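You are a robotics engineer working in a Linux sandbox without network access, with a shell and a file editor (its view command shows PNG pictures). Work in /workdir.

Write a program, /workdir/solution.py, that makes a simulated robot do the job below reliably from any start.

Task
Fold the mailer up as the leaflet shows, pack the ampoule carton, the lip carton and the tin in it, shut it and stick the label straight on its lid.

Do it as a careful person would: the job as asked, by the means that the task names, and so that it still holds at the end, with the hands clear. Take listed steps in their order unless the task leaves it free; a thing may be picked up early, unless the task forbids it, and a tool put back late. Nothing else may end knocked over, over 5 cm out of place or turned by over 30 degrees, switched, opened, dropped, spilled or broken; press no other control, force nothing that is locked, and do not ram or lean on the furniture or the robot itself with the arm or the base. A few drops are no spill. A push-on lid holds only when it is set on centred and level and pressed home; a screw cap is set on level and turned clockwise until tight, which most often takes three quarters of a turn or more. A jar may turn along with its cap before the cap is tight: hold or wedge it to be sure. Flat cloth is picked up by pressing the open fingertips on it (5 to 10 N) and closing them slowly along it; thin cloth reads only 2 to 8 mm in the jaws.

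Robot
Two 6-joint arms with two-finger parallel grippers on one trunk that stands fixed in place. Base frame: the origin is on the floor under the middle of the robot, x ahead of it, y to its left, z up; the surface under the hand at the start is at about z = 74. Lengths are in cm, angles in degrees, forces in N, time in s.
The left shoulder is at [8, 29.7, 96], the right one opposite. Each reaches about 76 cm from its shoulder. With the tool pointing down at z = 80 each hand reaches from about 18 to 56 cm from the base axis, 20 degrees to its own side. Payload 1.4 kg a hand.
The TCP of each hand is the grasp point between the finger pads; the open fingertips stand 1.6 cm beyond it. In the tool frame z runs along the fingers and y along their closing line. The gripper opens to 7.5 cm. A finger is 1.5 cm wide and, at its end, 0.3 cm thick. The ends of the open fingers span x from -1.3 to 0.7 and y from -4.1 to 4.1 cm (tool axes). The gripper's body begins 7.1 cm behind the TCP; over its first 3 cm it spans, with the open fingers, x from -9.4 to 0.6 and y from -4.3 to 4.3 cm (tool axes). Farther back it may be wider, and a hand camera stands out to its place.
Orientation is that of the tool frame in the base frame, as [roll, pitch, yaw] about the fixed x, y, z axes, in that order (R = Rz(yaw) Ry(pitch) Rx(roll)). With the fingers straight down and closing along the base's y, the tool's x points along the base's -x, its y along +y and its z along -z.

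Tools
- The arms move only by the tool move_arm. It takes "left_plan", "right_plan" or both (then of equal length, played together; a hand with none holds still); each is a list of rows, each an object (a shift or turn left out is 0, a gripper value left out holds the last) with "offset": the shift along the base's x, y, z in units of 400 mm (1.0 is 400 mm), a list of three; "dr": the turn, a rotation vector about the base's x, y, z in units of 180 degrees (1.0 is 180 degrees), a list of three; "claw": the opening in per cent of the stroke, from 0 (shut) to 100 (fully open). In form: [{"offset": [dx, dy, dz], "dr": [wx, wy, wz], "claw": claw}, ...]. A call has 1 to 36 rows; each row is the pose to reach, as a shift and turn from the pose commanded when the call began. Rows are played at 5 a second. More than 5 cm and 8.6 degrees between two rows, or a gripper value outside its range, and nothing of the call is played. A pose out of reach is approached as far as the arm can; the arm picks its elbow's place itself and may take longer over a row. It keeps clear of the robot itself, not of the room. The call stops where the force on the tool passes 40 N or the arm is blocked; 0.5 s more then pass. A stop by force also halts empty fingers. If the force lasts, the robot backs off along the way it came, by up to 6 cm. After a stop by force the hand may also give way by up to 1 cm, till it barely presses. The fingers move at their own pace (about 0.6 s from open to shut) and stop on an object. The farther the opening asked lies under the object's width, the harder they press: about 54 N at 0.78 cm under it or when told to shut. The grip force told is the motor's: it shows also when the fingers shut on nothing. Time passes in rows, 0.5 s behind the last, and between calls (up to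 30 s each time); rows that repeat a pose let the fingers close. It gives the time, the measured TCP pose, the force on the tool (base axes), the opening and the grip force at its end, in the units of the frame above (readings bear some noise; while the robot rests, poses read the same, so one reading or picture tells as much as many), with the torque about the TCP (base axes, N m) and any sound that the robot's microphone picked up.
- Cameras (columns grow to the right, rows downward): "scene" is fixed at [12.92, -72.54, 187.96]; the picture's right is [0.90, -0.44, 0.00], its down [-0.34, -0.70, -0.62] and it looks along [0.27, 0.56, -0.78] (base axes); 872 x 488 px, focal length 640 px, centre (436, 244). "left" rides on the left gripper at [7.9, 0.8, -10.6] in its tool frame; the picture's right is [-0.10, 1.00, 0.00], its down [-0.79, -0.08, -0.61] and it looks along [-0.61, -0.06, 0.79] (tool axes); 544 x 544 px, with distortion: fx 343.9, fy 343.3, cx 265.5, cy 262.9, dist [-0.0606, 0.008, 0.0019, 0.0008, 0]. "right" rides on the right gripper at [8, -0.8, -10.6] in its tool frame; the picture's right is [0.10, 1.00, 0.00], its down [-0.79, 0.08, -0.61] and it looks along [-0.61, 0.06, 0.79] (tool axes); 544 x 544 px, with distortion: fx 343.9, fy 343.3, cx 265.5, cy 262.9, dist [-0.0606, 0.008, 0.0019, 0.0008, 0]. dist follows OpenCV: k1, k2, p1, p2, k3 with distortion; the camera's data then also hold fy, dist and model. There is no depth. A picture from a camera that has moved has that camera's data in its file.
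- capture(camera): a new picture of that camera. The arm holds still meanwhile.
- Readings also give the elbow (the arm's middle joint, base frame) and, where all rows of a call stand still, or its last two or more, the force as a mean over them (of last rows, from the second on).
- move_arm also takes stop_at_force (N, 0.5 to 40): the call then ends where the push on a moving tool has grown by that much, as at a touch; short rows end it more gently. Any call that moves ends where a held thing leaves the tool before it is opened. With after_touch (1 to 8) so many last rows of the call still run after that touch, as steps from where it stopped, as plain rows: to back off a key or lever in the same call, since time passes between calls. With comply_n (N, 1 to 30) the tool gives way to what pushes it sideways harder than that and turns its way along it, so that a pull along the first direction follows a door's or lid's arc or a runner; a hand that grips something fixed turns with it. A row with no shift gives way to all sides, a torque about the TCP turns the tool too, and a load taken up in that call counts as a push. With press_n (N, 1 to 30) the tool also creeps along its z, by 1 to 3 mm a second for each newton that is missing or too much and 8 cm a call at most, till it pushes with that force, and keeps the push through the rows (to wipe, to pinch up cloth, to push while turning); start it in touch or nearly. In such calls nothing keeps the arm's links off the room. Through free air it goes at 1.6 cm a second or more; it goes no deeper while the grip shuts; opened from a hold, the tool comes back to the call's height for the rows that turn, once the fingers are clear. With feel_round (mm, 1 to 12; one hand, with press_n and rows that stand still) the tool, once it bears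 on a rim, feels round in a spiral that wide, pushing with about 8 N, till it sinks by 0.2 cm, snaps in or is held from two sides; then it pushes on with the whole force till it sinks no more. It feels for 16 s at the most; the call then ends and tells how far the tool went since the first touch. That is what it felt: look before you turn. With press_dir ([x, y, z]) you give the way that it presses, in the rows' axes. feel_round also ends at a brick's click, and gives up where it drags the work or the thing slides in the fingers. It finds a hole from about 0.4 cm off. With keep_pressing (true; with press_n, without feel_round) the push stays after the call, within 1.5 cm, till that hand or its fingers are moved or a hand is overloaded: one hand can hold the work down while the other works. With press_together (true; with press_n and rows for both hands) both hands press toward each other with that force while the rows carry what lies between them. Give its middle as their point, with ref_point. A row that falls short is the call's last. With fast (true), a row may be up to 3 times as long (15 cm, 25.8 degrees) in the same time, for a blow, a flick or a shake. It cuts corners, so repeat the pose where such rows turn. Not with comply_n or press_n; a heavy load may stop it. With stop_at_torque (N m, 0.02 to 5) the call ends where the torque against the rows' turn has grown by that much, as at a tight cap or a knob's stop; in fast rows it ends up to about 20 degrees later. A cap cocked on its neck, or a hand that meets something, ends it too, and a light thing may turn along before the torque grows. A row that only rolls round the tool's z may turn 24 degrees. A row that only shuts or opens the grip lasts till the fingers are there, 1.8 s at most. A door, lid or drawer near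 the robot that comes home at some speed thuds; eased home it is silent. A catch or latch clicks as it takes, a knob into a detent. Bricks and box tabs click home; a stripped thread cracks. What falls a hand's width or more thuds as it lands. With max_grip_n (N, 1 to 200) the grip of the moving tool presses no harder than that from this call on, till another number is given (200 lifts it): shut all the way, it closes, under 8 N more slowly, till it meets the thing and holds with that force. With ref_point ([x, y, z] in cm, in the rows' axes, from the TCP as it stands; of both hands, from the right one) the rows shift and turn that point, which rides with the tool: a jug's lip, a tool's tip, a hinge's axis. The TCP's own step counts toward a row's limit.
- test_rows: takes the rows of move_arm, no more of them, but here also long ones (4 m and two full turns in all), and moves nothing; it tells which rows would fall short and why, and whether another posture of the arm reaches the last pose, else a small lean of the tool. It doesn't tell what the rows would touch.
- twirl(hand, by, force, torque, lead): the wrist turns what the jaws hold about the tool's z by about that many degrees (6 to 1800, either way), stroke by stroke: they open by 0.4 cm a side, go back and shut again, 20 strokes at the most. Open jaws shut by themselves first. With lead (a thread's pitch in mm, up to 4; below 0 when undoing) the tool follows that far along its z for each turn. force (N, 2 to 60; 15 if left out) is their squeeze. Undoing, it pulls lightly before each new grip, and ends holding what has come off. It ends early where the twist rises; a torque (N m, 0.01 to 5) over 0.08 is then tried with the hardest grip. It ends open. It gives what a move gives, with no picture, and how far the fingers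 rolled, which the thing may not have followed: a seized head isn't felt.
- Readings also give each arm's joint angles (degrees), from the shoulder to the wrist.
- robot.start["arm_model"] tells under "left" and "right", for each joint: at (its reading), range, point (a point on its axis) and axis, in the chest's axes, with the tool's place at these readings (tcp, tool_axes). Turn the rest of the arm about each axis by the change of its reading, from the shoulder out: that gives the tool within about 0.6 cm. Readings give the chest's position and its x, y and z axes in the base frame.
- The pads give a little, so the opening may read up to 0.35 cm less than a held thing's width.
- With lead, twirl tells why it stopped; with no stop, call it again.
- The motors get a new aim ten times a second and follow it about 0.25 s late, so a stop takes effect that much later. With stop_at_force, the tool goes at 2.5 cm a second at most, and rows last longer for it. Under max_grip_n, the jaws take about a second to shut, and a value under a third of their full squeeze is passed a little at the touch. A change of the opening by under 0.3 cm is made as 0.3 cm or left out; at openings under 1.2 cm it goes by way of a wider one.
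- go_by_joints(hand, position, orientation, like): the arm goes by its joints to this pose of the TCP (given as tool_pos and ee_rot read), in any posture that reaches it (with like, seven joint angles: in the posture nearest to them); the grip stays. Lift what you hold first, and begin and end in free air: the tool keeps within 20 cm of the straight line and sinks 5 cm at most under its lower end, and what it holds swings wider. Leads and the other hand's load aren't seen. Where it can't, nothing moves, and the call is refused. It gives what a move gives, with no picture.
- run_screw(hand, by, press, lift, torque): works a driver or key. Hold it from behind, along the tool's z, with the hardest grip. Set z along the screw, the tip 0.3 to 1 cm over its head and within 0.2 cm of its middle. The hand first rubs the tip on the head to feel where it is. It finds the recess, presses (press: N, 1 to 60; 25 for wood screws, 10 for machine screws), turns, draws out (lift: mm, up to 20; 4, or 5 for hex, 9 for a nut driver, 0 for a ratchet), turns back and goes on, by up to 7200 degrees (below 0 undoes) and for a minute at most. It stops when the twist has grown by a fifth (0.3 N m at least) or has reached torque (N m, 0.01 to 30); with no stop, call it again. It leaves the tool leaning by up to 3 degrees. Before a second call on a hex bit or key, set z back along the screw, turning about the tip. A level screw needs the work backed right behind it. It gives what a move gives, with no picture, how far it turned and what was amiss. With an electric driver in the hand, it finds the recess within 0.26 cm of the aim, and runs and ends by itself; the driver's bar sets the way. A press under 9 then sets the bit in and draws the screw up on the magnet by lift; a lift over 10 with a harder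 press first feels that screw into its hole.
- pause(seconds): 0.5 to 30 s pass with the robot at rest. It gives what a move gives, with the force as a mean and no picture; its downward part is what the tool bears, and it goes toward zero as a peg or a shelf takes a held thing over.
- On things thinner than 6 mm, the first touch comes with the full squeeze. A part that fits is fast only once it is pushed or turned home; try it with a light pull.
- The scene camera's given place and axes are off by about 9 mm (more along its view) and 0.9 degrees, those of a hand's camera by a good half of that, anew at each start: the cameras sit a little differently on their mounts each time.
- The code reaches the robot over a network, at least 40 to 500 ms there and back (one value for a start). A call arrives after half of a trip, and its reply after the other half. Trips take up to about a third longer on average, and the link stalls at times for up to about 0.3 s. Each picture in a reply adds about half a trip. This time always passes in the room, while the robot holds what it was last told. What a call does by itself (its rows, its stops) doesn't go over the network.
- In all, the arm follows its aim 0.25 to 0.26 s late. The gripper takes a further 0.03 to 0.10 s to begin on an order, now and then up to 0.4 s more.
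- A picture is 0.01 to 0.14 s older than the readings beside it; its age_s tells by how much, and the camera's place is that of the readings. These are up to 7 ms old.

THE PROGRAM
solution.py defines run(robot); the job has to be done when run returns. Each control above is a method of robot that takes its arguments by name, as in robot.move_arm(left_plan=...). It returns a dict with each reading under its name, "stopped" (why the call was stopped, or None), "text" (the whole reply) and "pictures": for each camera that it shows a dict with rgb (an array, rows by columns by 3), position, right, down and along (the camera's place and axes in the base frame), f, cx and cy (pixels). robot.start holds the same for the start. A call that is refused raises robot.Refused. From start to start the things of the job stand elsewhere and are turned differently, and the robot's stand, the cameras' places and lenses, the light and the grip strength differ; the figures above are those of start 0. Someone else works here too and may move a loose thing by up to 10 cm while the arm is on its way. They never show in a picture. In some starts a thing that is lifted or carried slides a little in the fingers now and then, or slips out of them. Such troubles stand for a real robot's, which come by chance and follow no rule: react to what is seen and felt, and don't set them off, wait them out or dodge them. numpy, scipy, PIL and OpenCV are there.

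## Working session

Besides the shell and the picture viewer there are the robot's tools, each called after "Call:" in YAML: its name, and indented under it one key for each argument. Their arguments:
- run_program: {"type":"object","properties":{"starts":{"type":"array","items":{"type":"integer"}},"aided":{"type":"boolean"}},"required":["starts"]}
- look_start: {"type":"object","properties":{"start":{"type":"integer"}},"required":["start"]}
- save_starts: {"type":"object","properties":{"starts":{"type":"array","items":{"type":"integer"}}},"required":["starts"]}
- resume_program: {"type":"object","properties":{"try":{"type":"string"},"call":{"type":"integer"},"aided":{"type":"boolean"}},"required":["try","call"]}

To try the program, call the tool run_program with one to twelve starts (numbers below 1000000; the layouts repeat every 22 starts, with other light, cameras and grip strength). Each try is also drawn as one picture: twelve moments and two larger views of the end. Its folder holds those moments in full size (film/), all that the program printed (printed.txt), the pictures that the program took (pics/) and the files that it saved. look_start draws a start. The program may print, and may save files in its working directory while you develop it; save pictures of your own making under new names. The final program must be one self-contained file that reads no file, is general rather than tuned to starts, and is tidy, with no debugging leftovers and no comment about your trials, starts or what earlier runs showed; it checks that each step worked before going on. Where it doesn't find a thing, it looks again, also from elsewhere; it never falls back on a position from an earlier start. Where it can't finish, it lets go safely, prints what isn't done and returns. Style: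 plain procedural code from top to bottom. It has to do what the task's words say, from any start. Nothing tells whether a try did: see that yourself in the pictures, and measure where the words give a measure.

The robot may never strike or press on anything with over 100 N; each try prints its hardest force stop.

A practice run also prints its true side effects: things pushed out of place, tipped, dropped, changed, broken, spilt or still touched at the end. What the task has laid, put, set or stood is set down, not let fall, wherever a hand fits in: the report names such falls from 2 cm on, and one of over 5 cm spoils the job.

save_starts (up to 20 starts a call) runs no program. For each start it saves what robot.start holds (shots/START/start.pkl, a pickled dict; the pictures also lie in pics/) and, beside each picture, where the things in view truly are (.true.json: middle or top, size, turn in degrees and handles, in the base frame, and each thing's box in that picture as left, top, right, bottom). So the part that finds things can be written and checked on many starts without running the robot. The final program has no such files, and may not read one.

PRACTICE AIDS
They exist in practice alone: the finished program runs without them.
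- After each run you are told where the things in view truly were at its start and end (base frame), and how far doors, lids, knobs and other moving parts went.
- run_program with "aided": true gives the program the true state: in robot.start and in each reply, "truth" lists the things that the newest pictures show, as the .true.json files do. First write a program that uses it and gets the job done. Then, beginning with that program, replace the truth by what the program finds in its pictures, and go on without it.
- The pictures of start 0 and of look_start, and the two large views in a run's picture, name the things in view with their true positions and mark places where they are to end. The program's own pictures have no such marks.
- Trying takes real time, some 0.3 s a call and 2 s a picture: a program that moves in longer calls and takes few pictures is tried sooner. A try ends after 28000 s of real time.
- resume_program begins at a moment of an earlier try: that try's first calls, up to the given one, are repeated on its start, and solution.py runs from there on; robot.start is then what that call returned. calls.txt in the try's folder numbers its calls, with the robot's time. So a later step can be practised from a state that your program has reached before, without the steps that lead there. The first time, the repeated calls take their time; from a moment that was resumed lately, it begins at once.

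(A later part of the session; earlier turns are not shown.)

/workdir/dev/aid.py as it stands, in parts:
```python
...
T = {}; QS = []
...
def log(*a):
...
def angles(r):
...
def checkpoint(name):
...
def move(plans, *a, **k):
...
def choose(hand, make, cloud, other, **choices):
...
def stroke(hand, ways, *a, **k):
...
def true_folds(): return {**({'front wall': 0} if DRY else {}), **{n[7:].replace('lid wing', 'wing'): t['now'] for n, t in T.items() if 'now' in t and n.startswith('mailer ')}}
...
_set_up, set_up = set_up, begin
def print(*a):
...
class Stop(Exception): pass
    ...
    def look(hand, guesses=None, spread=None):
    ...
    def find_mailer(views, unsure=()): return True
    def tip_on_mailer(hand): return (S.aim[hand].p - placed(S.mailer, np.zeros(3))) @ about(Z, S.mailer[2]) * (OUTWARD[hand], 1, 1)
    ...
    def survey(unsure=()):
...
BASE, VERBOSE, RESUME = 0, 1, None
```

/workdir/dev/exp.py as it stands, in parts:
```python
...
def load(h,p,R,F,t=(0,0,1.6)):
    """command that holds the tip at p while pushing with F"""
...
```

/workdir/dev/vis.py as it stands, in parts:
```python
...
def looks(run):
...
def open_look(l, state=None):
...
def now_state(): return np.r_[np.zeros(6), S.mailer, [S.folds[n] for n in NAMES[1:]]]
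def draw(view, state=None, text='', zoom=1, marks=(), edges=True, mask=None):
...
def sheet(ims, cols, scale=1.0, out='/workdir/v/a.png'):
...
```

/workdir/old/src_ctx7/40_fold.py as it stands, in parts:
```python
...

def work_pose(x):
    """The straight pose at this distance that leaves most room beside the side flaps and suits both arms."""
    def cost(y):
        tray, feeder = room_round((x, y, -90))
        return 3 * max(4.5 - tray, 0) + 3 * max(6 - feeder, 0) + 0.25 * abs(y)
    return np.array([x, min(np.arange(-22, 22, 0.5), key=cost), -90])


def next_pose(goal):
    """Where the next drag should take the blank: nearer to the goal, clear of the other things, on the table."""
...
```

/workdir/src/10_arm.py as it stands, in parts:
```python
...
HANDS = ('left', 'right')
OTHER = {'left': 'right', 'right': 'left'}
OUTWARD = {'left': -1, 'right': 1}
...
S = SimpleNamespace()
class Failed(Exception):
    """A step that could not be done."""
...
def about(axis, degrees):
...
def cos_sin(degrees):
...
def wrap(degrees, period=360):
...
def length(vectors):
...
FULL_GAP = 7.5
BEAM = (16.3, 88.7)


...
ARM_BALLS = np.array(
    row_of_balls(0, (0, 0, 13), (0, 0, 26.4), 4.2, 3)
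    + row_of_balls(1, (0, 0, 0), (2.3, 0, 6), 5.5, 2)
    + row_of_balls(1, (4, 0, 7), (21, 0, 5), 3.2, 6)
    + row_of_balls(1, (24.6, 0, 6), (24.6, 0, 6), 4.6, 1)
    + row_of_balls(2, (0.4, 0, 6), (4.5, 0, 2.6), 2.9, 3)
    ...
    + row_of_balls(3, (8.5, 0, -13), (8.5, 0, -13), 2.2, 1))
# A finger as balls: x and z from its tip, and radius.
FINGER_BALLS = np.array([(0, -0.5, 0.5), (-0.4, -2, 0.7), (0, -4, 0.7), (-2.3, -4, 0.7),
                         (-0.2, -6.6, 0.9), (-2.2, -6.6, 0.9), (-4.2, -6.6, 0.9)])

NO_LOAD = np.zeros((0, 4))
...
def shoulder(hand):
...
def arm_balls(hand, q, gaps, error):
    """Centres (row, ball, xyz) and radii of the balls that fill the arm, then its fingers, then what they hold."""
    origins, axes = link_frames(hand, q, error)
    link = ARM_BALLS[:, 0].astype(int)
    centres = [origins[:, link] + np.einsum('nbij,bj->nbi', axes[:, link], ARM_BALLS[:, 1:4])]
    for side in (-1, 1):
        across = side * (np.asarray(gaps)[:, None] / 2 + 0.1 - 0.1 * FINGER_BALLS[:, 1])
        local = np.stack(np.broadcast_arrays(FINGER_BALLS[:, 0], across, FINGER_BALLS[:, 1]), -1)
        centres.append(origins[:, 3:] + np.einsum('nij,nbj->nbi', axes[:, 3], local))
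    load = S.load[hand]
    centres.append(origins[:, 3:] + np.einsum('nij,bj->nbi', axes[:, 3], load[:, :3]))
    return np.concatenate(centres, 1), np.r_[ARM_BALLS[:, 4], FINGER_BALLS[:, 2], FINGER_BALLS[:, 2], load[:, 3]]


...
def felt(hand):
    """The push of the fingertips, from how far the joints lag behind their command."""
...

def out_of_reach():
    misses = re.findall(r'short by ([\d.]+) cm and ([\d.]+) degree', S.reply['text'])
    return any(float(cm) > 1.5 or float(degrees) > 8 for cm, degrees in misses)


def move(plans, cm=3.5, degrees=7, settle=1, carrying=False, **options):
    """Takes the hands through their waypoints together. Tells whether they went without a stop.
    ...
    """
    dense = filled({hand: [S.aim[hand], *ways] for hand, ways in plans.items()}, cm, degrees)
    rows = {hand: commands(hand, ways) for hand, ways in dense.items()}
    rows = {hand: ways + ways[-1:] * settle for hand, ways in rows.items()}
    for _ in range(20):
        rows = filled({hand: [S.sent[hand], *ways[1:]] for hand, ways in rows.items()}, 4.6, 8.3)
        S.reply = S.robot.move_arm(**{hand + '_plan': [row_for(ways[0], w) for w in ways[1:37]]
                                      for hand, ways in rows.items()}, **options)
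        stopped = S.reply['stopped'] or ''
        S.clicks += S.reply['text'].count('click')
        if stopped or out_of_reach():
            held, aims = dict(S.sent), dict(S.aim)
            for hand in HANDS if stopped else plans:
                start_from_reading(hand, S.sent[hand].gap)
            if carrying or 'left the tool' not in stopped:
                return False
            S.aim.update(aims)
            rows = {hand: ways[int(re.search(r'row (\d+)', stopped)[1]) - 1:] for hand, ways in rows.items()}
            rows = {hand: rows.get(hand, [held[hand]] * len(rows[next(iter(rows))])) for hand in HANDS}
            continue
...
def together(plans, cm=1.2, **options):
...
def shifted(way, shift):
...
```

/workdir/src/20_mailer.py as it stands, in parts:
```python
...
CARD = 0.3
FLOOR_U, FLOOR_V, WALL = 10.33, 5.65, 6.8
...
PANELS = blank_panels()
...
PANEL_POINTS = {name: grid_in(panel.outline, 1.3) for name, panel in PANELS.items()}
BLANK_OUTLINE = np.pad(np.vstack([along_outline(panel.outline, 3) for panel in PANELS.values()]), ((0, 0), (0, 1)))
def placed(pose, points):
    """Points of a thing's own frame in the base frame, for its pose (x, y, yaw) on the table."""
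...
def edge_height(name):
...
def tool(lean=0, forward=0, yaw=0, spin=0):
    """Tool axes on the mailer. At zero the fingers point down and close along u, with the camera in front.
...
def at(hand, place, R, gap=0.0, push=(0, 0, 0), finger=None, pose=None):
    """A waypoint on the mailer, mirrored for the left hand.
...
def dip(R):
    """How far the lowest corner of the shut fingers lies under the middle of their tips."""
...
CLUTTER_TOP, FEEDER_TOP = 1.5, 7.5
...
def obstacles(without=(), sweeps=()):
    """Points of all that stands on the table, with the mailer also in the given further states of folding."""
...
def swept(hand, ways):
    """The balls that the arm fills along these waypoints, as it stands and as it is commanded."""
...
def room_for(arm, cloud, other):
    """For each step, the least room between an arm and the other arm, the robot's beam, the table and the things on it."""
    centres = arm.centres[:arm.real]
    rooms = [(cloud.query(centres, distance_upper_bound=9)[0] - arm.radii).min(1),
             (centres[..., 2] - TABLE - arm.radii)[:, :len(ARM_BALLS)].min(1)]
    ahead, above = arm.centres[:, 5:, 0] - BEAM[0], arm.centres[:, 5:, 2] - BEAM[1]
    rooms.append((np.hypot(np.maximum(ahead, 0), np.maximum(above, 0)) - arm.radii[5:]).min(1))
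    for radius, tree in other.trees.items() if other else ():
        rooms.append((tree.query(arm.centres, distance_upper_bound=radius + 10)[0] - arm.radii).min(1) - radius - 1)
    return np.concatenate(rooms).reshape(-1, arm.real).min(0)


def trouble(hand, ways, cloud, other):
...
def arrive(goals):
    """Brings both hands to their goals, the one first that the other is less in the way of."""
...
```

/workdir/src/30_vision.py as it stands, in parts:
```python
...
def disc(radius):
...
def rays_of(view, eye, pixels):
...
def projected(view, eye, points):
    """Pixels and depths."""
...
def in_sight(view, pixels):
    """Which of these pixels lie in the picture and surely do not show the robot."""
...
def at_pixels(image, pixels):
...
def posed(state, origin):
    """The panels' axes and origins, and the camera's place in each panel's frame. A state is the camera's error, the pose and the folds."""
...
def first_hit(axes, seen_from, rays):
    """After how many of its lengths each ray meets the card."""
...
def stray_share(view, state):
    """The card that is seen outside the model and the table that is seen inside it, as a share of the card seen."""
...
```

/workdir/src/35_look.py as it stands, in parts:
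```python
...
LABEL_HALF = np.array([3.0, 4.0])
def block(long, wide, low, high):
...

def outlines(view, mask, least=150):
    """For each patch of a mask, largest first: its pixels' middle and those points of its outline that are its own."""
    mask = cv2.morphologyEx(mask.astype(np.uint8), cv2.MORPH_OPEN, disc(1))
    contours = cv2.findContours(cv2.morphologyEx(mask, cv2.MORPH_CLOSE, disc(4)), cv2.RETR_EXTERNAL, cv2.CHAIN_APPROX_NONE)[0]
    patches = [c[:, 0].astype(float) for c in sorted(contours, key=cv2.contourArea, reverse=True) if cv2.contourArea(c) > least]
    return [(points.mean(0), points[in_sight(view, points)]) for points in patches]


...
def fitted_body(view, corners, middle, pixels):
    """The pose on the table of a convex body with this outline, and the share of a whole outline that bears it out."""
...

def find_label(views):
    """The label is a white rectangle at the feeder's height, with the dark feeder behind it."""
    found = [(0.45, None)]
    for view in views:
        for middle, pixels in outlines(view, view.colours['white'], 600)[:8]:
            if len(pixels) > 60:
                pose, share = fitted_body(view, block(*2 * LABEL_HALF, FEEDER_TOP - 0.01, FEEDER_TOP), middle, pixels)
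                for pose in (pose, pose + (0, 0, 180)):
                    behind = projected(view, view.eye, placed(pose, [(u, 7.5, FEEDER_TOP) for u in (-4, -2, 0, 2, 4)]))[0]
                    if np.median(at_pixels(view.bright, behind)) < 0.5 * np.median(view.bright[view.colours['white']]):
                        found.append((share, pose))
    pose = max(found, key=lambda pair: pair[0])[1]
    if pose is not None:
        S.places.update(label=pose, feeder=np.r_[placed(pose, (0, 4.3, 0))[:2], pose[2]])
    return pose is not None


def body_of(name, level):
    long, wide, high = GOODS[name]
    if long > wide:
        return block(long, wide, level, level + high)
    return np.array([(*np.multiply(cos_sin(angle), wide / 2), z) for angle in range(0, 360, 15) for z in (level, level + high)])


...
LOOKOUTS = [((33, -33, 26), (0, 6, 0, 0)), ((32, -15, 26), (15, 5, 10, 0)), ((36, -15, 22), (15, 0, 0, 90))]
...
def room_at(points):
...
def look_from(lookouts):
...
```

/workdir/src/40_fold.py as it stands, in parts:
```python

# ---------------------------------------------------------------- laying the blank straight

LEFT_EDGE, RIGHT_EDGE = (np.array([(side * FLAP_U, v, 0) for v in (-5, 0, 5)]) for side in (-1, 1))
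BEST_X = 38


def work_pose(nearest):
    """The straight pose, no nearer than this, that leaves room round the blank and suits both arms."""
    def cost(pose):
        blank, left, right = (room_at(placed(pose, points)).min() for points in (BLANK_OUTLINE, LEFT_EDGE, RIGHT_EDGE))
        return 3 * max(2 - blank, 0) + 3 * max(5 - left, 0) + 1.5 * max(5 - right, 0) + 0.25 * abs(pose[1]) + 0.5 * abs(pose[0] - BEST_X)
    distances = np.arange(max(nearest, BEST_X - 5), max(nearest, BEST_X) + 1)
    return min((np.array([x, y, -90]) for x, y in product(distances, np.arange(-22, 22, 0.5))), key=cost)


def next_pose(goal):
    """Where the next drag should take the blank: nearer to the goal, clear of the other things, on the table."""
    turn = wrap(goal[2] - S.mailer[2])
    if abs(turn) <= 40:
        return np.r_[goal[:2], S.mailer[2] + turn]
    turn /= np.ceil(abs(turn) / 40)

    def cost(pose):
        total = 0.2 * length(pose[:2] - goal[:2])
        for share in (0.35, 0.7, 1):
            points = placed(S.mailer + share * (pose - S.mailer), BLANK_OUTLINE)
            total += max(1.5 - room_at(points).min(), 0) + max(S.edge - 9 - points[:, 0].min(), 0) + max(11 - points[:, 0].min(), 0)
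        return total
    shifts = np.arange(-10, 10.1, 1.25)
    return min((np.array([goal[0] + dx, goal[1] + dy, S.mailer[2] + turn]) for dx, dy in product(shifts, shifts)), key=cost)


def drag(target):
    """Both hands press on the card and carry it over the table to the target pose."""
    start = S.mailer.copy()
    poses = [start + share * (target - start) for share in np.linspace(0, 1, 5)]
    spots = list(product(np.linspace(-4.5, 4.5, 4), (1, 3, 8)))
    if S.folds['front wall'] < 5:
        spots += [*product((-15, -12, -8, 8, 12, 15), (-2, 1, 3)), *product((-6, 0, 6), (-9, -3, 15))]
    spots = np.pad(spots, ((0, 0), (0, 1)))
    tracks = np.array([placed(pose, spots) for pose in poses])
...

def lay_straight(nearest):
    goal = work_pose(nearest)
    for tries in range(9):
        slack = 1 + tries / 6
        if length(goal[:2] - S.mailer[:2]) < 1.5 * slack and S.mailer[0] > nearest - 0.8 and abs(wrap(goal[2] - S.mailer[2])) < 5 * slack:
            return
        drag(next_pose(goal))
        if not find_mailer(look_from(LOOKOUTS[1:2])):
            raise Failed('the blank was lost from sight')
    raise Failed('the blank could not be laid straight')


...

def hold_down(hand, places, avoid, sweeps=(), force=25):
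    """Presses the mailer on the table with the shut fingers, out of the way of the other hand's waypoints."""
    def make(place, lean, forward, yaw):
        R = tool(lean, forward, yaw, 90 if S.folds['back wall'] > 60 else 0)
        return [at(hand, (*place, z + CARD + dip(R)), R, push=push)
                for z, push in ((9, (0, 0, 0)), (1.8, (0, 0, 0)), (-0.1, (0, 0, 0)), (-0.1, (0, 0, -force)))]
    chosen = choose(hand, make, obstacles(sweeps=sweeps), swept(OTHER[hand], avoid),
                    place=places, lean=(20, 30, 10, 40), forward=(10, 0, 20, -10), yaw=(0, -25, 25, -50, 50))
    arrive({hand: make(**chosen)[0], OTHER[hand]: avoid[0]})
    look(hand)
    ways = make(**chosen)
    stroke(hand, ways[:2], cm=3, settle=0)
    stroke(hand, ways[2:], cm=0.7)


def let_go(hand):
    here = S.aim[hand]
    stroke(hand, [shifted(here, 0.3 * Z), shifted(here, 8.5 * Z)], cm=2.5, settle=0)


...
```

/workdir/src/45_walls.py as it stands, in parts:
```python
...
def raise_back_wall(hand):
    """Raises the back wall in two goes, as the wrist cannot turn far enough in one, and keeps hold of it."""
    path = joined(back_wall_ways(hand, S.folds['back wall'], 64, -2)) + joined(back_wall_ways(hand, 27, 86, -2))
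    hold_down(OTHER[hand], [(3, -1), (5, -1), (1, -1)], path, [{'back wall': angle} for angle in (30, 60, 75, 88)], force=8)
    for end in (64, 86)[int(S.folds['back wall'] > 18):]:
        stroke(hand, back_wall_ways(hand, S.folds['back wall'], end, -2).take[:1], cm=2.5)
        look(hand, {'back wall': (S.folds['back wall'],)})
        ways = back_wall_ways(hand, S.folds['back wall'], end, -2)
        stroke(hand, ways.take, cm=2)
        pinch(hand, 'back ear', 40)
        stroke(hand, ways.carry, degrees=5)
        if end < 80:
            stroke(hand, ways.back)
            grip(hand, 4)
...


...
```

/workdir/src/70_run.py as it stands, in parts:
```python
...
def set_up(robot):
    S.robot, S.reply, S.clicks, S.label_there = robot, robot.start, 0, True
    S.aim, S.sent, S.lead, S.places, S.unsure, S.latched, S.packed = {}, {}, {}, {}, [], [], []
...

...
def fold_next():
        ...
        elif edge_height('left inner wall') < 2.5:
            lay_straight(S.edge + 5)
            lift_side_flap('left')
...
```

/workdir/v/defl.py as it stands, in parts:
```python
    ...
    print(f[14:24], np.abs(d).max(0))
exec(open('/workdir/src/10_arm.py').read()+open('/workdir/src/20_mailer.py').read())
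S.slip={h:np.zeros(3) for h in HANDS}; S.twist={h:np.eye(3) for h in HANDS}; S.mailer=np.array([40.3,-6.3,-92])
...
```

```bash
cd /workdir && python3 - <<'E'
import re
def sub(path, old, new, count=1):
    s = open(path).read(); assert old in s, (path, old[:60]); open(path, 'w').write(s.replace(old, new, count))
A='src/10_arm.py'
sub(A, '''# A finger as balls: x and z from its tip, and radius.
FINGER_BALLS = np.array([(0, -0.5, 0.5), (-0.4, -2, 0.7), (0, -4, 0.7), (-2.3, -4, 0.7),
                         (-0.2, -6.6, 0.9), (-2.2, -6.6, 0.9), (-4.2, -6.6, 0.9)])
''', '''# A finger and its link as balls: centre from the fingertip, and radius.
FINGER_BALLS = np.array([(0, 0.15, -0.5, 0.5), (-0.4, 0.3, -2, 0.7), (0, 0.5, -4, 0.7), (-2.3, 0.5, -4, 0.7),
                         (-0.2, 0.8, -6.6, 0.9), (-2.2, 0.8, -6.6, 0.9), (-4.2, 0.8, -6.6, 0.9), (-4.2, 3.1, -8, 0.8)])
''')
sub(A, '''        across = side * (np.asarray(gaps)[:, None] / 2 + 0.1 - 0.1 * FINGER_BALLS[:, 1])
        local = np.stack(np.broadcast_arrays(FINGER_BALLS[:, 0], across, FINGER_BALLS[:, 1]), -1)
''', '''        local = (FINGER_BALLS[:, :3] + np.multiply.outer(gaps, Y / 2)[:, None]) * (1, side, 1)
''')
sub(A, "np.r_[ARM_BALLS[:, 4], FINGER_BALLS[:, 2], FINGER_BALLS[:, 2], load[:, 3]]", "np.r_[ARM_BALLS[:, 4], FINGER_BALLS[:, 3], FINGER_BALLS[:, 3], load[:, 3]]")
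sub(A, '''def out_of_reach():
    misses = re.findall(r'short by ([\\d.]+) cm and ([\\d.]+) degree', S.reply['text'])
    return any(float(cm) > 1.5 or float(degrees) > 8 for cm, degrees in misses)


''', '')
sub(A, '''        stopped = S.reply['stopped'] or ''
        S.clicks += S.reply['text'].count('click')
        if stopped or out_of_reach():
''', '''        stopped, fell_short = S.reply['stopped'] or '', 'out of reach' in S.reply['text']
        S.clicks += S.reply['text'].count('click')
        if stopped or fell_short:
            S.wariness += 0.8 * fell_short
''')
sub(A, "BEAM = (16.3, 88.7)\n", "BEAM, SHOULDER_RADIUS = (16.3, 88.7), 6.5\n")
M='src/20_mailer.py'
sub(M, '''    ahead, above = arm.centres[:, 5:, 0] - BEAM[0], arm.centres[:, 5:, 2] - BEAM[1]
    rooms.append((np.hypot(np.maximum(ahead, 0), np.maximum(above, 0)) - arm.radii[5:]).min(1))
    for radius, tree in other.trees.items() if other else ():
        rooms.append((tree.query(arm.centres, distance_upper_bound=radius + 10)[0] - arm.radii).min(1) - radius - 1)
    return np.concatenate(rooms).reshape(-1, arm.real).min(0)
''', '''    ahead, above = arm.centres[:, 5:, 0] - BEAM[0], arm.centres[:, 5:, 2] - BEAM[1]
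    own = [np.hypot(np.maximum(ahead, 0), np.maximum(above, 0)) + np.minimum(np.maximum(ahead, above), 0) - arm.radii[5:],
           length(abs(arm.centres[:, 12:, :2]) - shoulder('left')[:2]) - SHOULDER_RADIUS - arm.radii[12:]]
    for radius, tree in other.trees.items() if other else ():
        own.append(tree.query(arm.centres, distance_upper_bound=radius + 10)[0] - arm.radii - radius - 1)
    return np.concatenate([*rooms, np.hstack(own).min(1) - min(S.wariness, 2.4)]).reshape(-1, arm.real).min(0)
''')
sub(M, '''the least room between an arm and the other arm, the robot's beam, the table and the things on it."""''', '''the least room between an arm and the table, the things on it, the robot's body and the other arm."""''')
sub('src/70_run.py', "S.robot, S.reply, S.clicks, S.label_there = robot, robot.start, 0, True", "S.robot, S.reply, S.clicks, S.wariness, S.label_there = robot, robot.start, 0, 0.0, True")
L='src/35_look.py'
sub(L, '''def outlines(view, mask, least=150):
    """For each patch of a mask, largest first: its pixels' middle and those points of its outline that are its own."""
    mask = cv2.morphologyEx(mask.astype(np.uint8), cv2.MORPH_OPEN, disc(1))
    contours = cv2.findContours(cv2.morphologyEx(mask, cv2.MORPH_CLOSE, disc(4)), cv2.RETR_EXTERNAL, cv2.CHAIN_APPROX_NONE)[0]
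    patches''', '''def outlines(view, mask, least=150, thinnest=1):
    """For each patch of a mask, largest first: its pixels' middle and those points of its outline that are its own."""
    mask = cv2.morphologyEx(cv2.morphologyEx(mask.astype(np.uint8), cv2.MORPH_OPEN, disc(1)), cv2.MORPH_CLOSE, disc(4))
    cv2.drawContours(mask, cv2.findContours(mask, cv2.RETR_EXTERNAL, cv2.CHAIN_APPROX_NONE)[0], -1, 1, cv2.FILLED)
    contours = cv2.findContours(cv2.morphologyEx(mask, cv2.MORPH_OPEN, disc(thinnest)), cv2.RETR_EXTERNAL, cv2.CHAIN_APPROX_NONE)[0]
    patches''')
sub(L, "outlines(view, view.colours['white'], 600)[:8]", "outlines(view, view.colours['white'], 600, 9)[:8]")
E
cat > v/t.py <<'E'
exec(open('/workdir/dev/vis.py').read())
ims=[]
for s in (10,12,15,11,14,2,20,4):
    L=looks(f'067_start{s}')
    for l in L[:10 if s in (10,12,15) else 6]:
        if l['camera']=='right':
            v=open_look(l, L[9 if s in (10,12,15) else 6]['state']); T=L[5]['truth']['label']
            res=[]
            for middle, pixels in outlines(v, v.colours['white'], 600, 9)[:8]:
                if len(pixels)>60:
                    pose, share = fitted_body(v, block(*2 * LABEL_HALF, FEEDER_TOP - 0.01, FEEDER_TOP), middle, pixels)
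                    dark=[np.median(at_pixels(v.bright, projected(v, v.eye, placed(p, [(u, 7.5, FEEDER_TOP) for u in (-4, -2, 0, 2, 4)]))[0]))/np.median(v.bright[v.colours['white']]) for p in (pose,pose+(0,0,180))]
                    res.append((pose.round(1), round(share,2), np.round(dark,2)))
            res=[r for r in res if r[1]>0.1]
            if res: print(s,l['call'],T['centre'][:2],T['yaw'],*res)
            if s in (10,12,15) and l is L[1]: ims.append(draw(v,None,f'{s} {l["call"]}',mask=v.colours['white'],edges=False))
sheet(ims,3,0.9)
E
python3 v/t.py | sed 's/np.float64//g; s/array//g'
```

```text
10 4 [41.8, -27.6] -81.0 (([ 41.7, -27.3, 100. ]), (0.67), ([0.58, 0.5 ], dtype=float32))
10 8 [41.8, -27.6] -81.0 (([ 41.6, -27.5,  99.5]), (0.57), ([0.67, 0.5 ], dtype=float32))
10 16 [41.8, -27.6] -81.0 (([ 41.9, -27.2,  99.7]), (0.6), ([0.99, 0.61], dtype=float32))
10 20 [41.8, -27.6] -81.0 (([ 41.9, -27.9,  99.5]), (0.56), ([0.41, 0.54], dtype=float32))
12 4 [55.8, -28.7] -79.0 (([ 55.1, -28.8,  99.7]), (0.73), ([0.51, 0.42], dtype=float32))
12 8 [55.8, -28.7] -79.0 (([ 25.6, -12.1,  89.2]), (0.19), ([0.61, 1.34], dtype=float32))
12 16 [55.8, -28.7] -79.0 (([ 55. , -28.5,  99.3]), (0.44), ([0.66, 0.17], dtype=float32)) (([ 73.4,  -5. , 115.5]), (0.26), ([1.5 , 0.18], dtype=float32))
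12 20 [55.8, -28.7] -79.0 (([ 55.3, -28.9, 100.4]), (0.87), ([0.63, 0.56], dtype=float32)) (([ 74. ,  12.5, 119.8]), (0.17), ([1.49, 1.31], dtype=float32))
15 4 [41.0, -38.1] -79.0 (([ 39.2, -38.4, 101.8]), (0.56), ([0.64, 0.35], dtype=float32))
15 8 [41.0, -38.1] -79.0 (([ 39.6, -38.1, 100.5]), (0.36), ([0.73, 0.54], dtype=float32)) (([45.9, 21.3, 89.3]), (0.28), ([1.33, 1.4 ], dtype=float32))
15 12 [41.0, -38.1] -79.0 (([26.6, 51.1, -2.6]), (0.22), ([0.92, 0.72], dtype=float32))
15 16 [41.0, -38.1] -79.0 (([ 39.2, -38.6, 101.1]), (0.58), ([1.11, 0.61], dtype=float32))
15 20 [41.0, -38.1] -79.0 (([ 39.9, -38.5,  99.8]), (0.33), ([1.01, 0.53], dtype=float32))
11 4 [47.3, -34.1] -83.0 (([ 46.9, -33.4,  98.3]), (0.92), ([0.46, 0.43], dtype=float32))
11 8 [47.3, -34.1] -83.0 (([ 47.1, -33.6,  96.9]), (0.82), ([0.65, 0.14], dtype=float32)) (([ 34.5,  20.3, 147.6]), (0.24), ([1.31, 1.01], dtype=float32))Traceback (most recent call last):
  File "/workdir/v/t.py", line 7, in <module>
    v=open_look(l, L[9 if s in (10,12,15) else 6]['state']); T=L[5]['truth']['label']
                   ~^^^^^^^^^^^^^^^^^^^^^^^^^^^^^
IndexError: list index out of range
```

View /workdir/v/a.png

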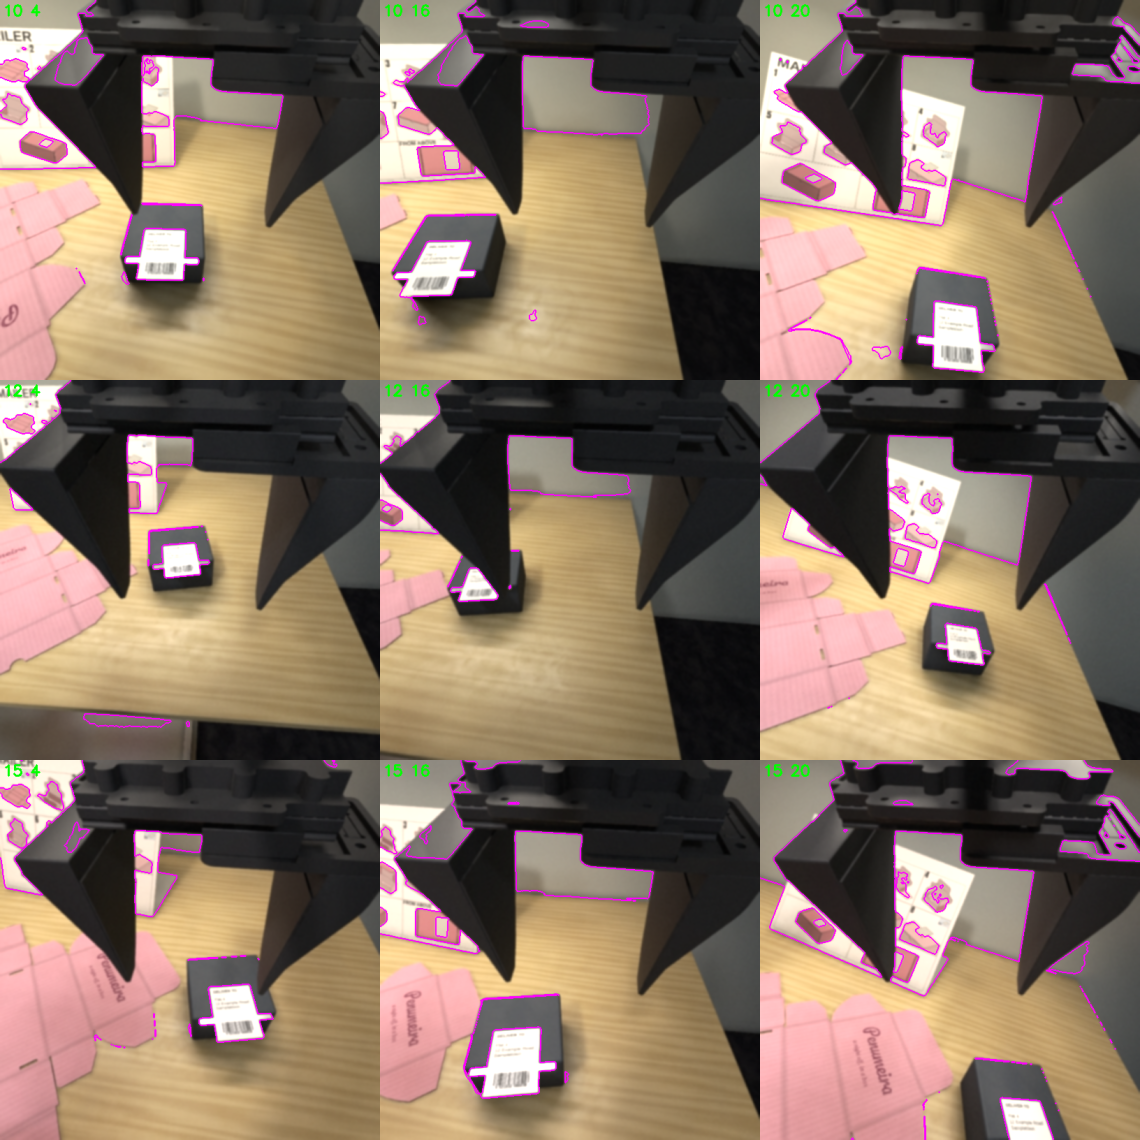

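```bash
cd /workdir && cat > v/t.py <<'E'
exec(open('/workdir/dev/vis.py').read())
L=looks('067_start10')
for l in L[:10]:
    v=open_look(l, L[9]['state'])
    eye=v.eye; axes,_,sf=posed(now_state(),eye[0])
    g=np.mgrid[4:544:6,4:544:6].reshape(2,-1).T.astype(float); g=g[in_sight(v,g)]
    cov=np.isfinite(first_hit(axes,sf,rays_of(v,eye,g)))
    if cov.sum()<50: continue
    px=at_pixels(v.rgb,g[cov]); c=at_pixels(v.colours['card'],g[cov])
    w=at_pixels(v.rgb,g[~cov]); wd=at_pixels(v.colours['wood'],g[~cov])
    print(l['call'],l['camera'],cov.sum(),'card share %.2f'%c.mean(),'card',np.median(px[c],0),'not',np.percentile(px[~c],[25,50,75],axis=0).round().tolist(),'wood',np.percentile(w[wd],[50,95],axis=0).round().tolist(),S.cast[l['camera']], 'stray %.2f'%stray_share(v,now_state()))
E
python3 v/t.py; grep fit runs/067_start10/log.txt | head
```

```text
3 left 1437 card share 0.99 card [213.63 148.87 148.59] not [[197.0, 149.0, 132.0], [217.0, 163.0, 137.0], [228.0, 173.0, 143.0]] wood [[184.0, 152.0, 103.0], [214.0, 178.0, 131.0]] [ 0.04 -0.02] stray 0.04
4 right 701 card share 0.97 card [196.03 143.7  143.88] not [[144.0, 113.0, 97.0], [160.0, 141.0, 106.0], [210.0, 166.0, 139.0]] wood [[148.0, 128.0, 90.0], [198.0, 172.0, 123.0]] [-0.    0.01] stray 0.02
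7 left 2239 card share 0.99 card [220.38 153.89 153.67] not [[179.0, 137.0, 116.0], [205.0, 161.0, 128.0], [212.0, 165.0, 141.0]] wood [[201.0, 166.0, 114.0], [228.0, 190.0, 135.0]] [ 0.04 -0.01] stray 0.01
8 right 1642 card share 0.98 card [207.38 151.3  151.6 ] not [[182.0, 142.0, 116.0], [193.0, 152.0, 126.0], [200.0, 166.0, 135.0]] wood [[175.0, 152.0, 106.0], [212.0, 184.0, 132.0]] [-0.01  0.01] stray 0.01
11 left 2506 card share 0.99 card [221.56 154.53 154.63] not [[163.0, 124.0, 96.0], [190.0, 143.0, 119.0], [221.0, 170.0, 144.0]] wood [[169.0, 138.0, 94.0], [242.0, 200.0, 139.0]] [ 0.05 -0.02] stray 0.01
12 right 2071 card share 0.98 card [213.97 156.5  157.05] not [[140.0, 114.0, 89.0], [151.0, 122.0, 102.0], [170.0, 138.0, 114.0]] wood [[194.0, 168.0, 116.0], [230.0, 204.0, 155.0]] [-0.    0.02] stray 0.02
15 left 354 card share 0.99 card [220.84 153.48 152.6 ] not [[227.0, 169.0, 148.0], [228.0, 171.0, 148.0], [229.0, 172.0, 148.0]] wood [[178.0, 147.0, 101.0], [218.0, 182.0, 132.0]] [ 0.04 -0.01] stray 0.07
19 left 1096 card share 0.99 card [218.98 152.49 152.31] not [[217.0, 167.0, 130.0], [220.0, 170.0, 133.0], [223.0, 172.0, 143.0]] wood [[193.0, 159.0, 107.0], [218.0, 181.0, 131.0]] [ 0.04 -0.02] stray 0.02
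20 right 595 card share 0.99 card [205.89 150.79 150.43] not [[181.0, 145.0, 123.0], [197.0, 156.0, 133.0], [206.0, 163.0, 139.0]] wood [[150.0, 129.0, 88.0], [207.0, 180.0, 131.0]] [ 0.   -0.01] stray 0.08
   fit l ok sh 0.71 st 0.01 n1054 cam 0.7 2.0 M 41.2 10.1 137 (d -0.3 0.1 -1.1)
   fit l ok sh 0.68 st 0.01 n1008 cam 0.1 0.1 M 41.2 10.1 -223 (d -0.3 0.1 -0.9)
   fit r ok sh 0.81 st 0.01 n938 cam 0.9 3.8 M 41.7 9.6 -223 (d 0.2 -0.4 -0.8)
   fit l ok sh 0.57 st 0.04 n751 cam 0.5 0.7 M 41.3 9.9 -222 (d -0.2 -0.1 -0.3)
   fit r ok sh 0.87 st 0.00 n548 cam 0.1 0.5 M 41.3 9.9 -223 (d -0.2 -0.1 -0.7)
   fit r ok sh 0.85 st 0.01 n365 cam 0.1 0.4 M 41.2 9.8 -222 (d -0.3 -0.2 -0.4)
   fit l ok sh 0.71 st 0.01 n1054 cam 0.0 0.1 M 41.3 9.8 -222 (d -0.2 -0.2 -0.5)
   fit l ok sh 0.68 st 0.01 n1008 cam 0.0 0.1 M 41.3 9.7 -222 (d -0.2 -0.3 -0.4)
   fit r ok sh 0.81 st 0.01 n938 cam 0.1 0.2 M 41.3 9.8 -222 (d -0.2 -0.2 -0.4)
   fit l ok sh 0.58 st 0.03 n751 cam 0.1 0.2 M 41.2 9.9 -222 (d -0.3 -0.1 -0.3)
```

```bash
cd /workdir && cat > dev/ed.py <<'E'
def sub(path, old, new, count=1):
    path = '/workdir/' + path
    s = open(path).read(); assert old in s, (path, old[:70]); open(path, 'w').write(s.replace(old, new, count))
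def between(path, first, last, new):
    """replaces from `first` up to (not including) `last`"""
    path = '/workdir/' + path
    s = open(path).read(); a = s.index(first); b = s.index(last, a) if last else len(s)
    open(path, 'w').write(s[:a] + new + s[b:])
A, M, V, L, F, W, P, D, B, R = ('src/' + n + '.py' for n in '10_arm 20_mailer 30_vision 35_look 40_fold 45_walls 50_pack 55_lid 60_label 70_run'.split())
E
python3 - <<'E'
exec(open('/workdir/dev/ed.py').read())
between(L, 'def find_label(views):', 'def body_of(', '''def find_label(views):
    """The label is a white rectangle at the feeder's height, with the dark feeder round it. It faces the robot."""
    found = [(0.35, None)]
    inside, around = ([(u, v, FEEDER_TOP) for u, v in spots] for spots in (product((-2, 0, 2), (0, 2, 3)), product((-4.3, 4.3), (1, 3, 5.5))))
    for view in views:
        for middle, pixels in outlines(view, view.colours['white'], 600, 6)[:8]:
            if len(pixels) > 60:
                pose, share = fitted_body(view, block(*2 * LABEL_HALF, FEEDER_TOP - 0.01, FEEDER_TOP), middle, pixels)
                pose[2] = wrap(pose[2] + 90, 180) - 90
                light, dark = (np.median(at_pixels(view.bright, projected(view, view.eye, placed(pose, spots))[0])) for spots in (inside, around))
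                if dark < 0.6 * light:
                    found.append((share, pose))
    pose = max(found, key=lambda pair: pair[0])[1]
    if pose is not None:
        S.places.update(label=pose, feeder=np.r_[placed(pose, (0, 4.3, 0))[:2], pose[2]])
    return pose is not None


''')
between(F, 'def drag(target):', 'def lay_straight(', '''def drag_tracks(poses):
    """The fingers' ways over the table. They press on small panels far apart, as the table's friction acts at a panel's corners."""
    spots = np.array([(*PANEL_POINTS[name].mean(0), 0) for name in PANELS
                      if name not in ('floor', 'back wall', 'lid') and 'top' not in name and edge_height(name) < 0.6])
    tracks = np.array([placed(pose, spots) for pose in poses])
    left, right = ((np.maximum(length(tracks[..., :2] - (37, -14 * OUTWARD[hand])) - 5, 0) ** 2 / 10
                    + 9 * np.maximum(S.edge + 3 - tracks[..., 0], 0)).max(0) for hand in HANDS)
    crossed = np.maximum(14 - (tracks[:, :, None, 1] - tracks[:, None, :, 1]).min(0), 0)
    cost = left[:, None] + right + 4 * crossed + 3 * np.maximum(26 - length(spots[:, None] - spots), 0)
    return {hand: tracks[:, k] for hand, k in zip(HANDS, np.unravel_index(cost.argmin(), cost.shape))}


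def drag(target):
    """Both hands press on the card and carry it over the table to the target pose."""
    plans = {}
    for hand, track in drag_tracks(np.linspace(S.mailer, target, 5)).items():
        def make(lean, forward, yaw):
            R = tool(lean, forward, yaw)
            ahead = np.gradient(track, axis=0) @ about(Z, -90) * (OUTWARD[hand], 1, 0)
            pulls = 3.5 * ahead / np.maximum(length(ahead), 0.15)[:, None]
            steps = ([(track[0], 9, 0), (track[0], 1.5, 0), (track[0], -0.1, 0), (track[0], -0.1, -8 * Z)]
                     + [(p, -0.1, pull - 8 * Z) for p, pull in zip(track, pulls)] + [(track[-1], -0.1, -7 * Z), (track[-1], 0, 0), (track[-1], 9, 0)])
            return [at(hand, (0, 0, CARD + dip(R) + z), R, push=push + np.zeros(3), pose=(*p[:2], -90)) for p, z, push in steps]
        other = swept('left', plans['left']) if plans else None
        plans[hand] = make(**choose(hand, make, obstacles(), other, lean=(25, 35, 15), forward=(10, 20, 30, 0, -10), yaw=(0, 20, 40)))
    arrive({hand: ways[0] for hand, ways in plans.items()})
    together({hand: ways[1:2] for hand, ways in plans.items()}, 3, settle=0)
    if move({hand: ways[2:-1] for hand, ways in plans.items()}, 0.9, settle=0):
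        S.mailer = target
    together({hand: [shifted(S.aim[hand], 9 * Z)] for hand in HANDS}, 3, settle=0)


''')
between(F, 'def hold_down(', 'def let_go(', '''def hold_down(hand, places, avoid, sweeps=(), push=(0, 0, -25)):
    """Presses the mailer on the table with the shut fingers, out of the way of the other hand's waypoints."""
    def make(place, lean, forward, turn):
        R = tool(lean, forward, *turn)
        return [at(hand, (*place, z + CARD + dip(R)), R, push=share * np.array(push)) for z, share in ((9, 0), (1.8, 0), (-0.1, 0), (-0.1, 1))]
    chosen = choose(hand, make, obstacles(sweeps=sweeps), swept(OTHER[hand], avoid), place=places, lean=(20, 30, 10, 40),
                    forward=(10, 0, 20, -10), turn=((0, 0), (0, 45), (0, 90), (-25, 0), (25, 0), (25, 90), (-50, 0)))
    arrive({hand: make(**chosen)[0], OTHER[hand]: avoid[0]})
    look(hand)
    ways = make(**chosen)
    stroke(hand, ways[:2], cm=3, settle=0)
    stroke(hand, ways[2:], cm=0.7)


''')
sub(W, "for angle in (30, 60, 75, 88)], force=8)", "for angle in (30, 60, 75, 88)], (0, 0, -8))")
sub(F, "BEST_X = 38\n", "BEST_X = 38\n")
between(F, 'def work_pose(nearest):', 'def next_pose(', '''def work_pose(x):
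    """The straight pose at this distance that leaves room round the blank and suits both arms."""
    def cost(pose):
        blank, left, right = (room_at(placed(pose, points)).min() for points in (BLANK_OUTLINE, LEFT_EDGE, RIGHT_EDGE))
        return 3 * max(2 - blank, 0) + 3 * max(5 - left, 0) + 1.5 * max(5 - right, 0) + 0.25 * abs(pose[1])
    return min((np.array([x, y, -90]) for y in np.arange(-22, 22, 0.5)), key=cost)


''')
between(F, 'def lay_straight(', '# ------', '''def lay_straight(x, slack=1.0):
    goal = work_pose(x)
    for tries in range(9):
        if (abs(wrap(goal - S.mailer)) < np.array([0.9, 1.8, 4.5]) * (slack + tries / 8)).all():
            return
        drag(next_pose(goal))
        if not find_mailer(look_from(LOOKOUTS[1:2])):
            raise Failed('the blank was lost from sight')
    raise Failed('the blank could not be laid straight')


''')
sub(R, "lay_straight(S.edge + 5)", "lay_straight(max(BEST_X, S.edge + 6), 1.5)")
E
cat > dev/pry.py <<'E'
U = 4
def pw(radius, z, inward=0.0, down=0.0, lean=-3, yaw=12, forward=11, gap=6):
    R = about(Z, -yaw) @ about(X, forward) @ tool(lean, spin=90)
    place = (U + 0.55 * (1 - cos_sin(lean)[0]) * np.sign(lean), -FLOOR_V - radius, z + 0.5 * abs(R[2, 0]))
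    return at('right', place, R, gap, inward * Y - down * Z, finger=-Y)
# (z, N, down, lean, yaw, forward)
VAR = {
 'B': [(0, 9, 3, -3, 14, 8), (0, 9, 2, 28, 14, 8), (0, 9, 2, 28, -4, 20)],
 'B40': [(0, 9, 3, -3, 14, 8), (0, 9, 2, 40, 18, 8), (0, 9, 2, 40, -4, 20)],
 'C': [(0, 9, 3, 0, 14, 8), (0.7, 9, 0, 0, 14, 8), (0.5, 9, 0, 30, 16, 8), (0.3, 9, 0, 30, -4, 20)],
 'D': [(0, 9, 3, -3, 24, 3), (0.1, 9, 0, 30, 24, 3), (0.1, 9, 0, 30, -4, 20)],
 'E': [(0, 9, 3, 3, -14, 8), (0.1, 9, 0, -20, -14, 8), (0.1, 9, 0, -20, 4, 20)],
 'G': [(0, 9, 3, 0, 0, 2), (0.8, 9, 0, 0, 0, 2), (0.8, 9, 0, 0, 0, 20)],
}
def fw(): return '%5.1f' % true_folds()['front wall']
def run(robot):
    global VERBOSE
    set_up(robot)
    try:
        survey(); x = max(S.edge + 15.8, 37.3); log('edge', S.edge, 'goal', work_pose(x), S.places['label'], T.get('label', {}).get('centre'))
        lay_straight(x); checkpoint('laid')
        path = [pw(8.3, 9), pw(8.3, 0), pw(6.8, 0, 9, 0, 28, 0, 21), pw(6.8, 0, 9, 0, -20, 0, 21)]
        hold_down('left', [(2, 3.8), (0, 3.8), (-2, 3.8)], path, [{'front wall': 90}], (0, -4, -18))
        look('right'); checkpoint('held'); VERBOSE = 0
        for stepwise in (True, False):
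            for name, rows in VAR.items():
                post = rows[0][3:]
                try:
                    stroke('right', [pw(8.0, 1.0, 0, 0, *post), pw(8.0, 0.1, 0, 0, *post), pw(8.0, 0, 0, 6, *post)], cm=1.2)
                    floor = tip_on_mailer('right')[2] - 3 * cos_sin(post[2])[1]
                    stroke('right', [pw(8.0, floor, 2, 4, *post), pw(6.9, floor, 10, 4, *post), pw(6.9, floor, 9, 4, *post)], cm=0.6)
                    edge = np.clip(3 * cos_sin(post[2])[0] * cos_sin(post[1])[0] - tip_on_mailer('right')[1] - FLOOR_V - WALL, -0.8, 0.8)
                    ways = [pw(WALL + edge, floor + z, *rest) for z, *rest in rows[1:]]
                    ways += [pw(WALL + edge - 0.1, floor + 0.9, 9, -1, *rows[-1][3:]), pw(WALL + edge - 0.1, floor + 0.9, 3.5, -1, *rows[-1][3:])]
                    out = []
                    for part in [[w] for w in ways] if stepwise else [ways[:-1], ways[-1:]]:
                        stroke('right', part, settle=0); out.append(fw() + '(%.0f)' % felt('right')[0])
                    log('%3s' % name, 'floor %5.2f edge %5.2f' % (floor, edge), *out, 'in %.1f' % (tip_on_mailer('right')[1] + FLOOR_V + WALL - 2.8), angles(S.reply))
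                    stroke('right', [pw(8.0, 1.0, 0, 0, *rows[-1][3:])], settle=0)
                    if true_folds()['front wall'] > 0.5: log('rest', fw())
                except Failed as e: log(name, 'FAILED', e); stroke('right', [pw(8.1, 2.0)])
                if true_folds()['front wall'] > 1.5: raise Failed('bent')
        checkpoint('end')
    except Failed as e: log('FAILED', e)
E
dev/mk dev/pry.py -d 2 9 11 20 10 15 6 2>&1 | grep -v "floor\|^==" | cut -c1-200
```

```text
--- start 2
edge 17.700000000000003 goal [ 37.3  -7.  -90. ] [ 41.7 -43.3 -69. ] [41.7, -43.3, 81.5]
PRINT dry ok 174.2 s 90 calls 10 looks
--- start 9
edge 18.1 goal [ 37.3  -2.  -90. ] [ 42.1 -36.4 -92. ] [42.1, -36.4, 81.5]
PRINT dry ok 174.4 s 90 calls 10 looks
--- start 11
edge 23.299999999999997 goal [ 39.1  -9.5 -90. ] [ 47.3 -34.1 -83. ] [47.3, -34.1, 81.5]
  choose drag r {'lean': 15, 'forward': -10, 'yaw': 0} cost 3.2 margin 28 q3 95 strain 12 room 0.9 (0.2s) cloud 0.9 ball 22 row 10/16 at [-11.  26.   8.] table 6.4 beam 1.0 arm 23.3
  choose drag r {'lean': 15, 'forward': 0, 'yaw': 0} cost 13.8 margin 38 q3 100 strain 9 room 0.0 (0.3s) cloud 0.0 ball 23 row 14/20 at [18. 23.  8.] table 7.8 beam 0.6 arm 21.5
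PRINT dry ok 228.8 s 111 calls 16 looks
--- start 20
edge 21.9 goal [ 37.7   7.  -90. ] [ 45.9 -29.1 -95. ] [45.9, -29.1, 81.5]
PRINT dry ok 210.2 s 104 calls 14 looks
--- start 10
edge 17.799999999999997 goal [ 37.3   6.  -90. ] [ 41.8 -27.6 -81. ] [41.8, -27.6, 81.5]
PRINT dry ok 226.2 s 111 calls 16 looks
--- start 15
edge 17.0 goal [ 37.3  -3.  -90. ] [ 41.  -38.1 -79. ] [41.0, -38.1, 81.5]
PRINT dry ok 188.2 s 97 calls 12 looks
--- start 6
edge 32.7 goal [ 48.5 -18.  -90. ] [ 56.7 -49.5 -88. ] [56.7, -49.5, 81.5]
  choose hold_down l {'place': (2, 3.8), 'lean': 40, 'forward': 0, 'turn': (25, 0)} cost 196.5 margin 15 q3 37 strain 24 room -4.0 (0.6s) cloud 1.7 ball 35 row 4/8 at [-6. -6.  7.] table 4.7 beam 15.8
  TRAVEL left arrive room -2.2 margin 15 cloud 17.3 ball 26 row 13/16 at [-28.   5.   2.] table 13.8 beam 18.0 arm -1.2
PRINT dry ok 194.2 s 97 calls 12 looks
```

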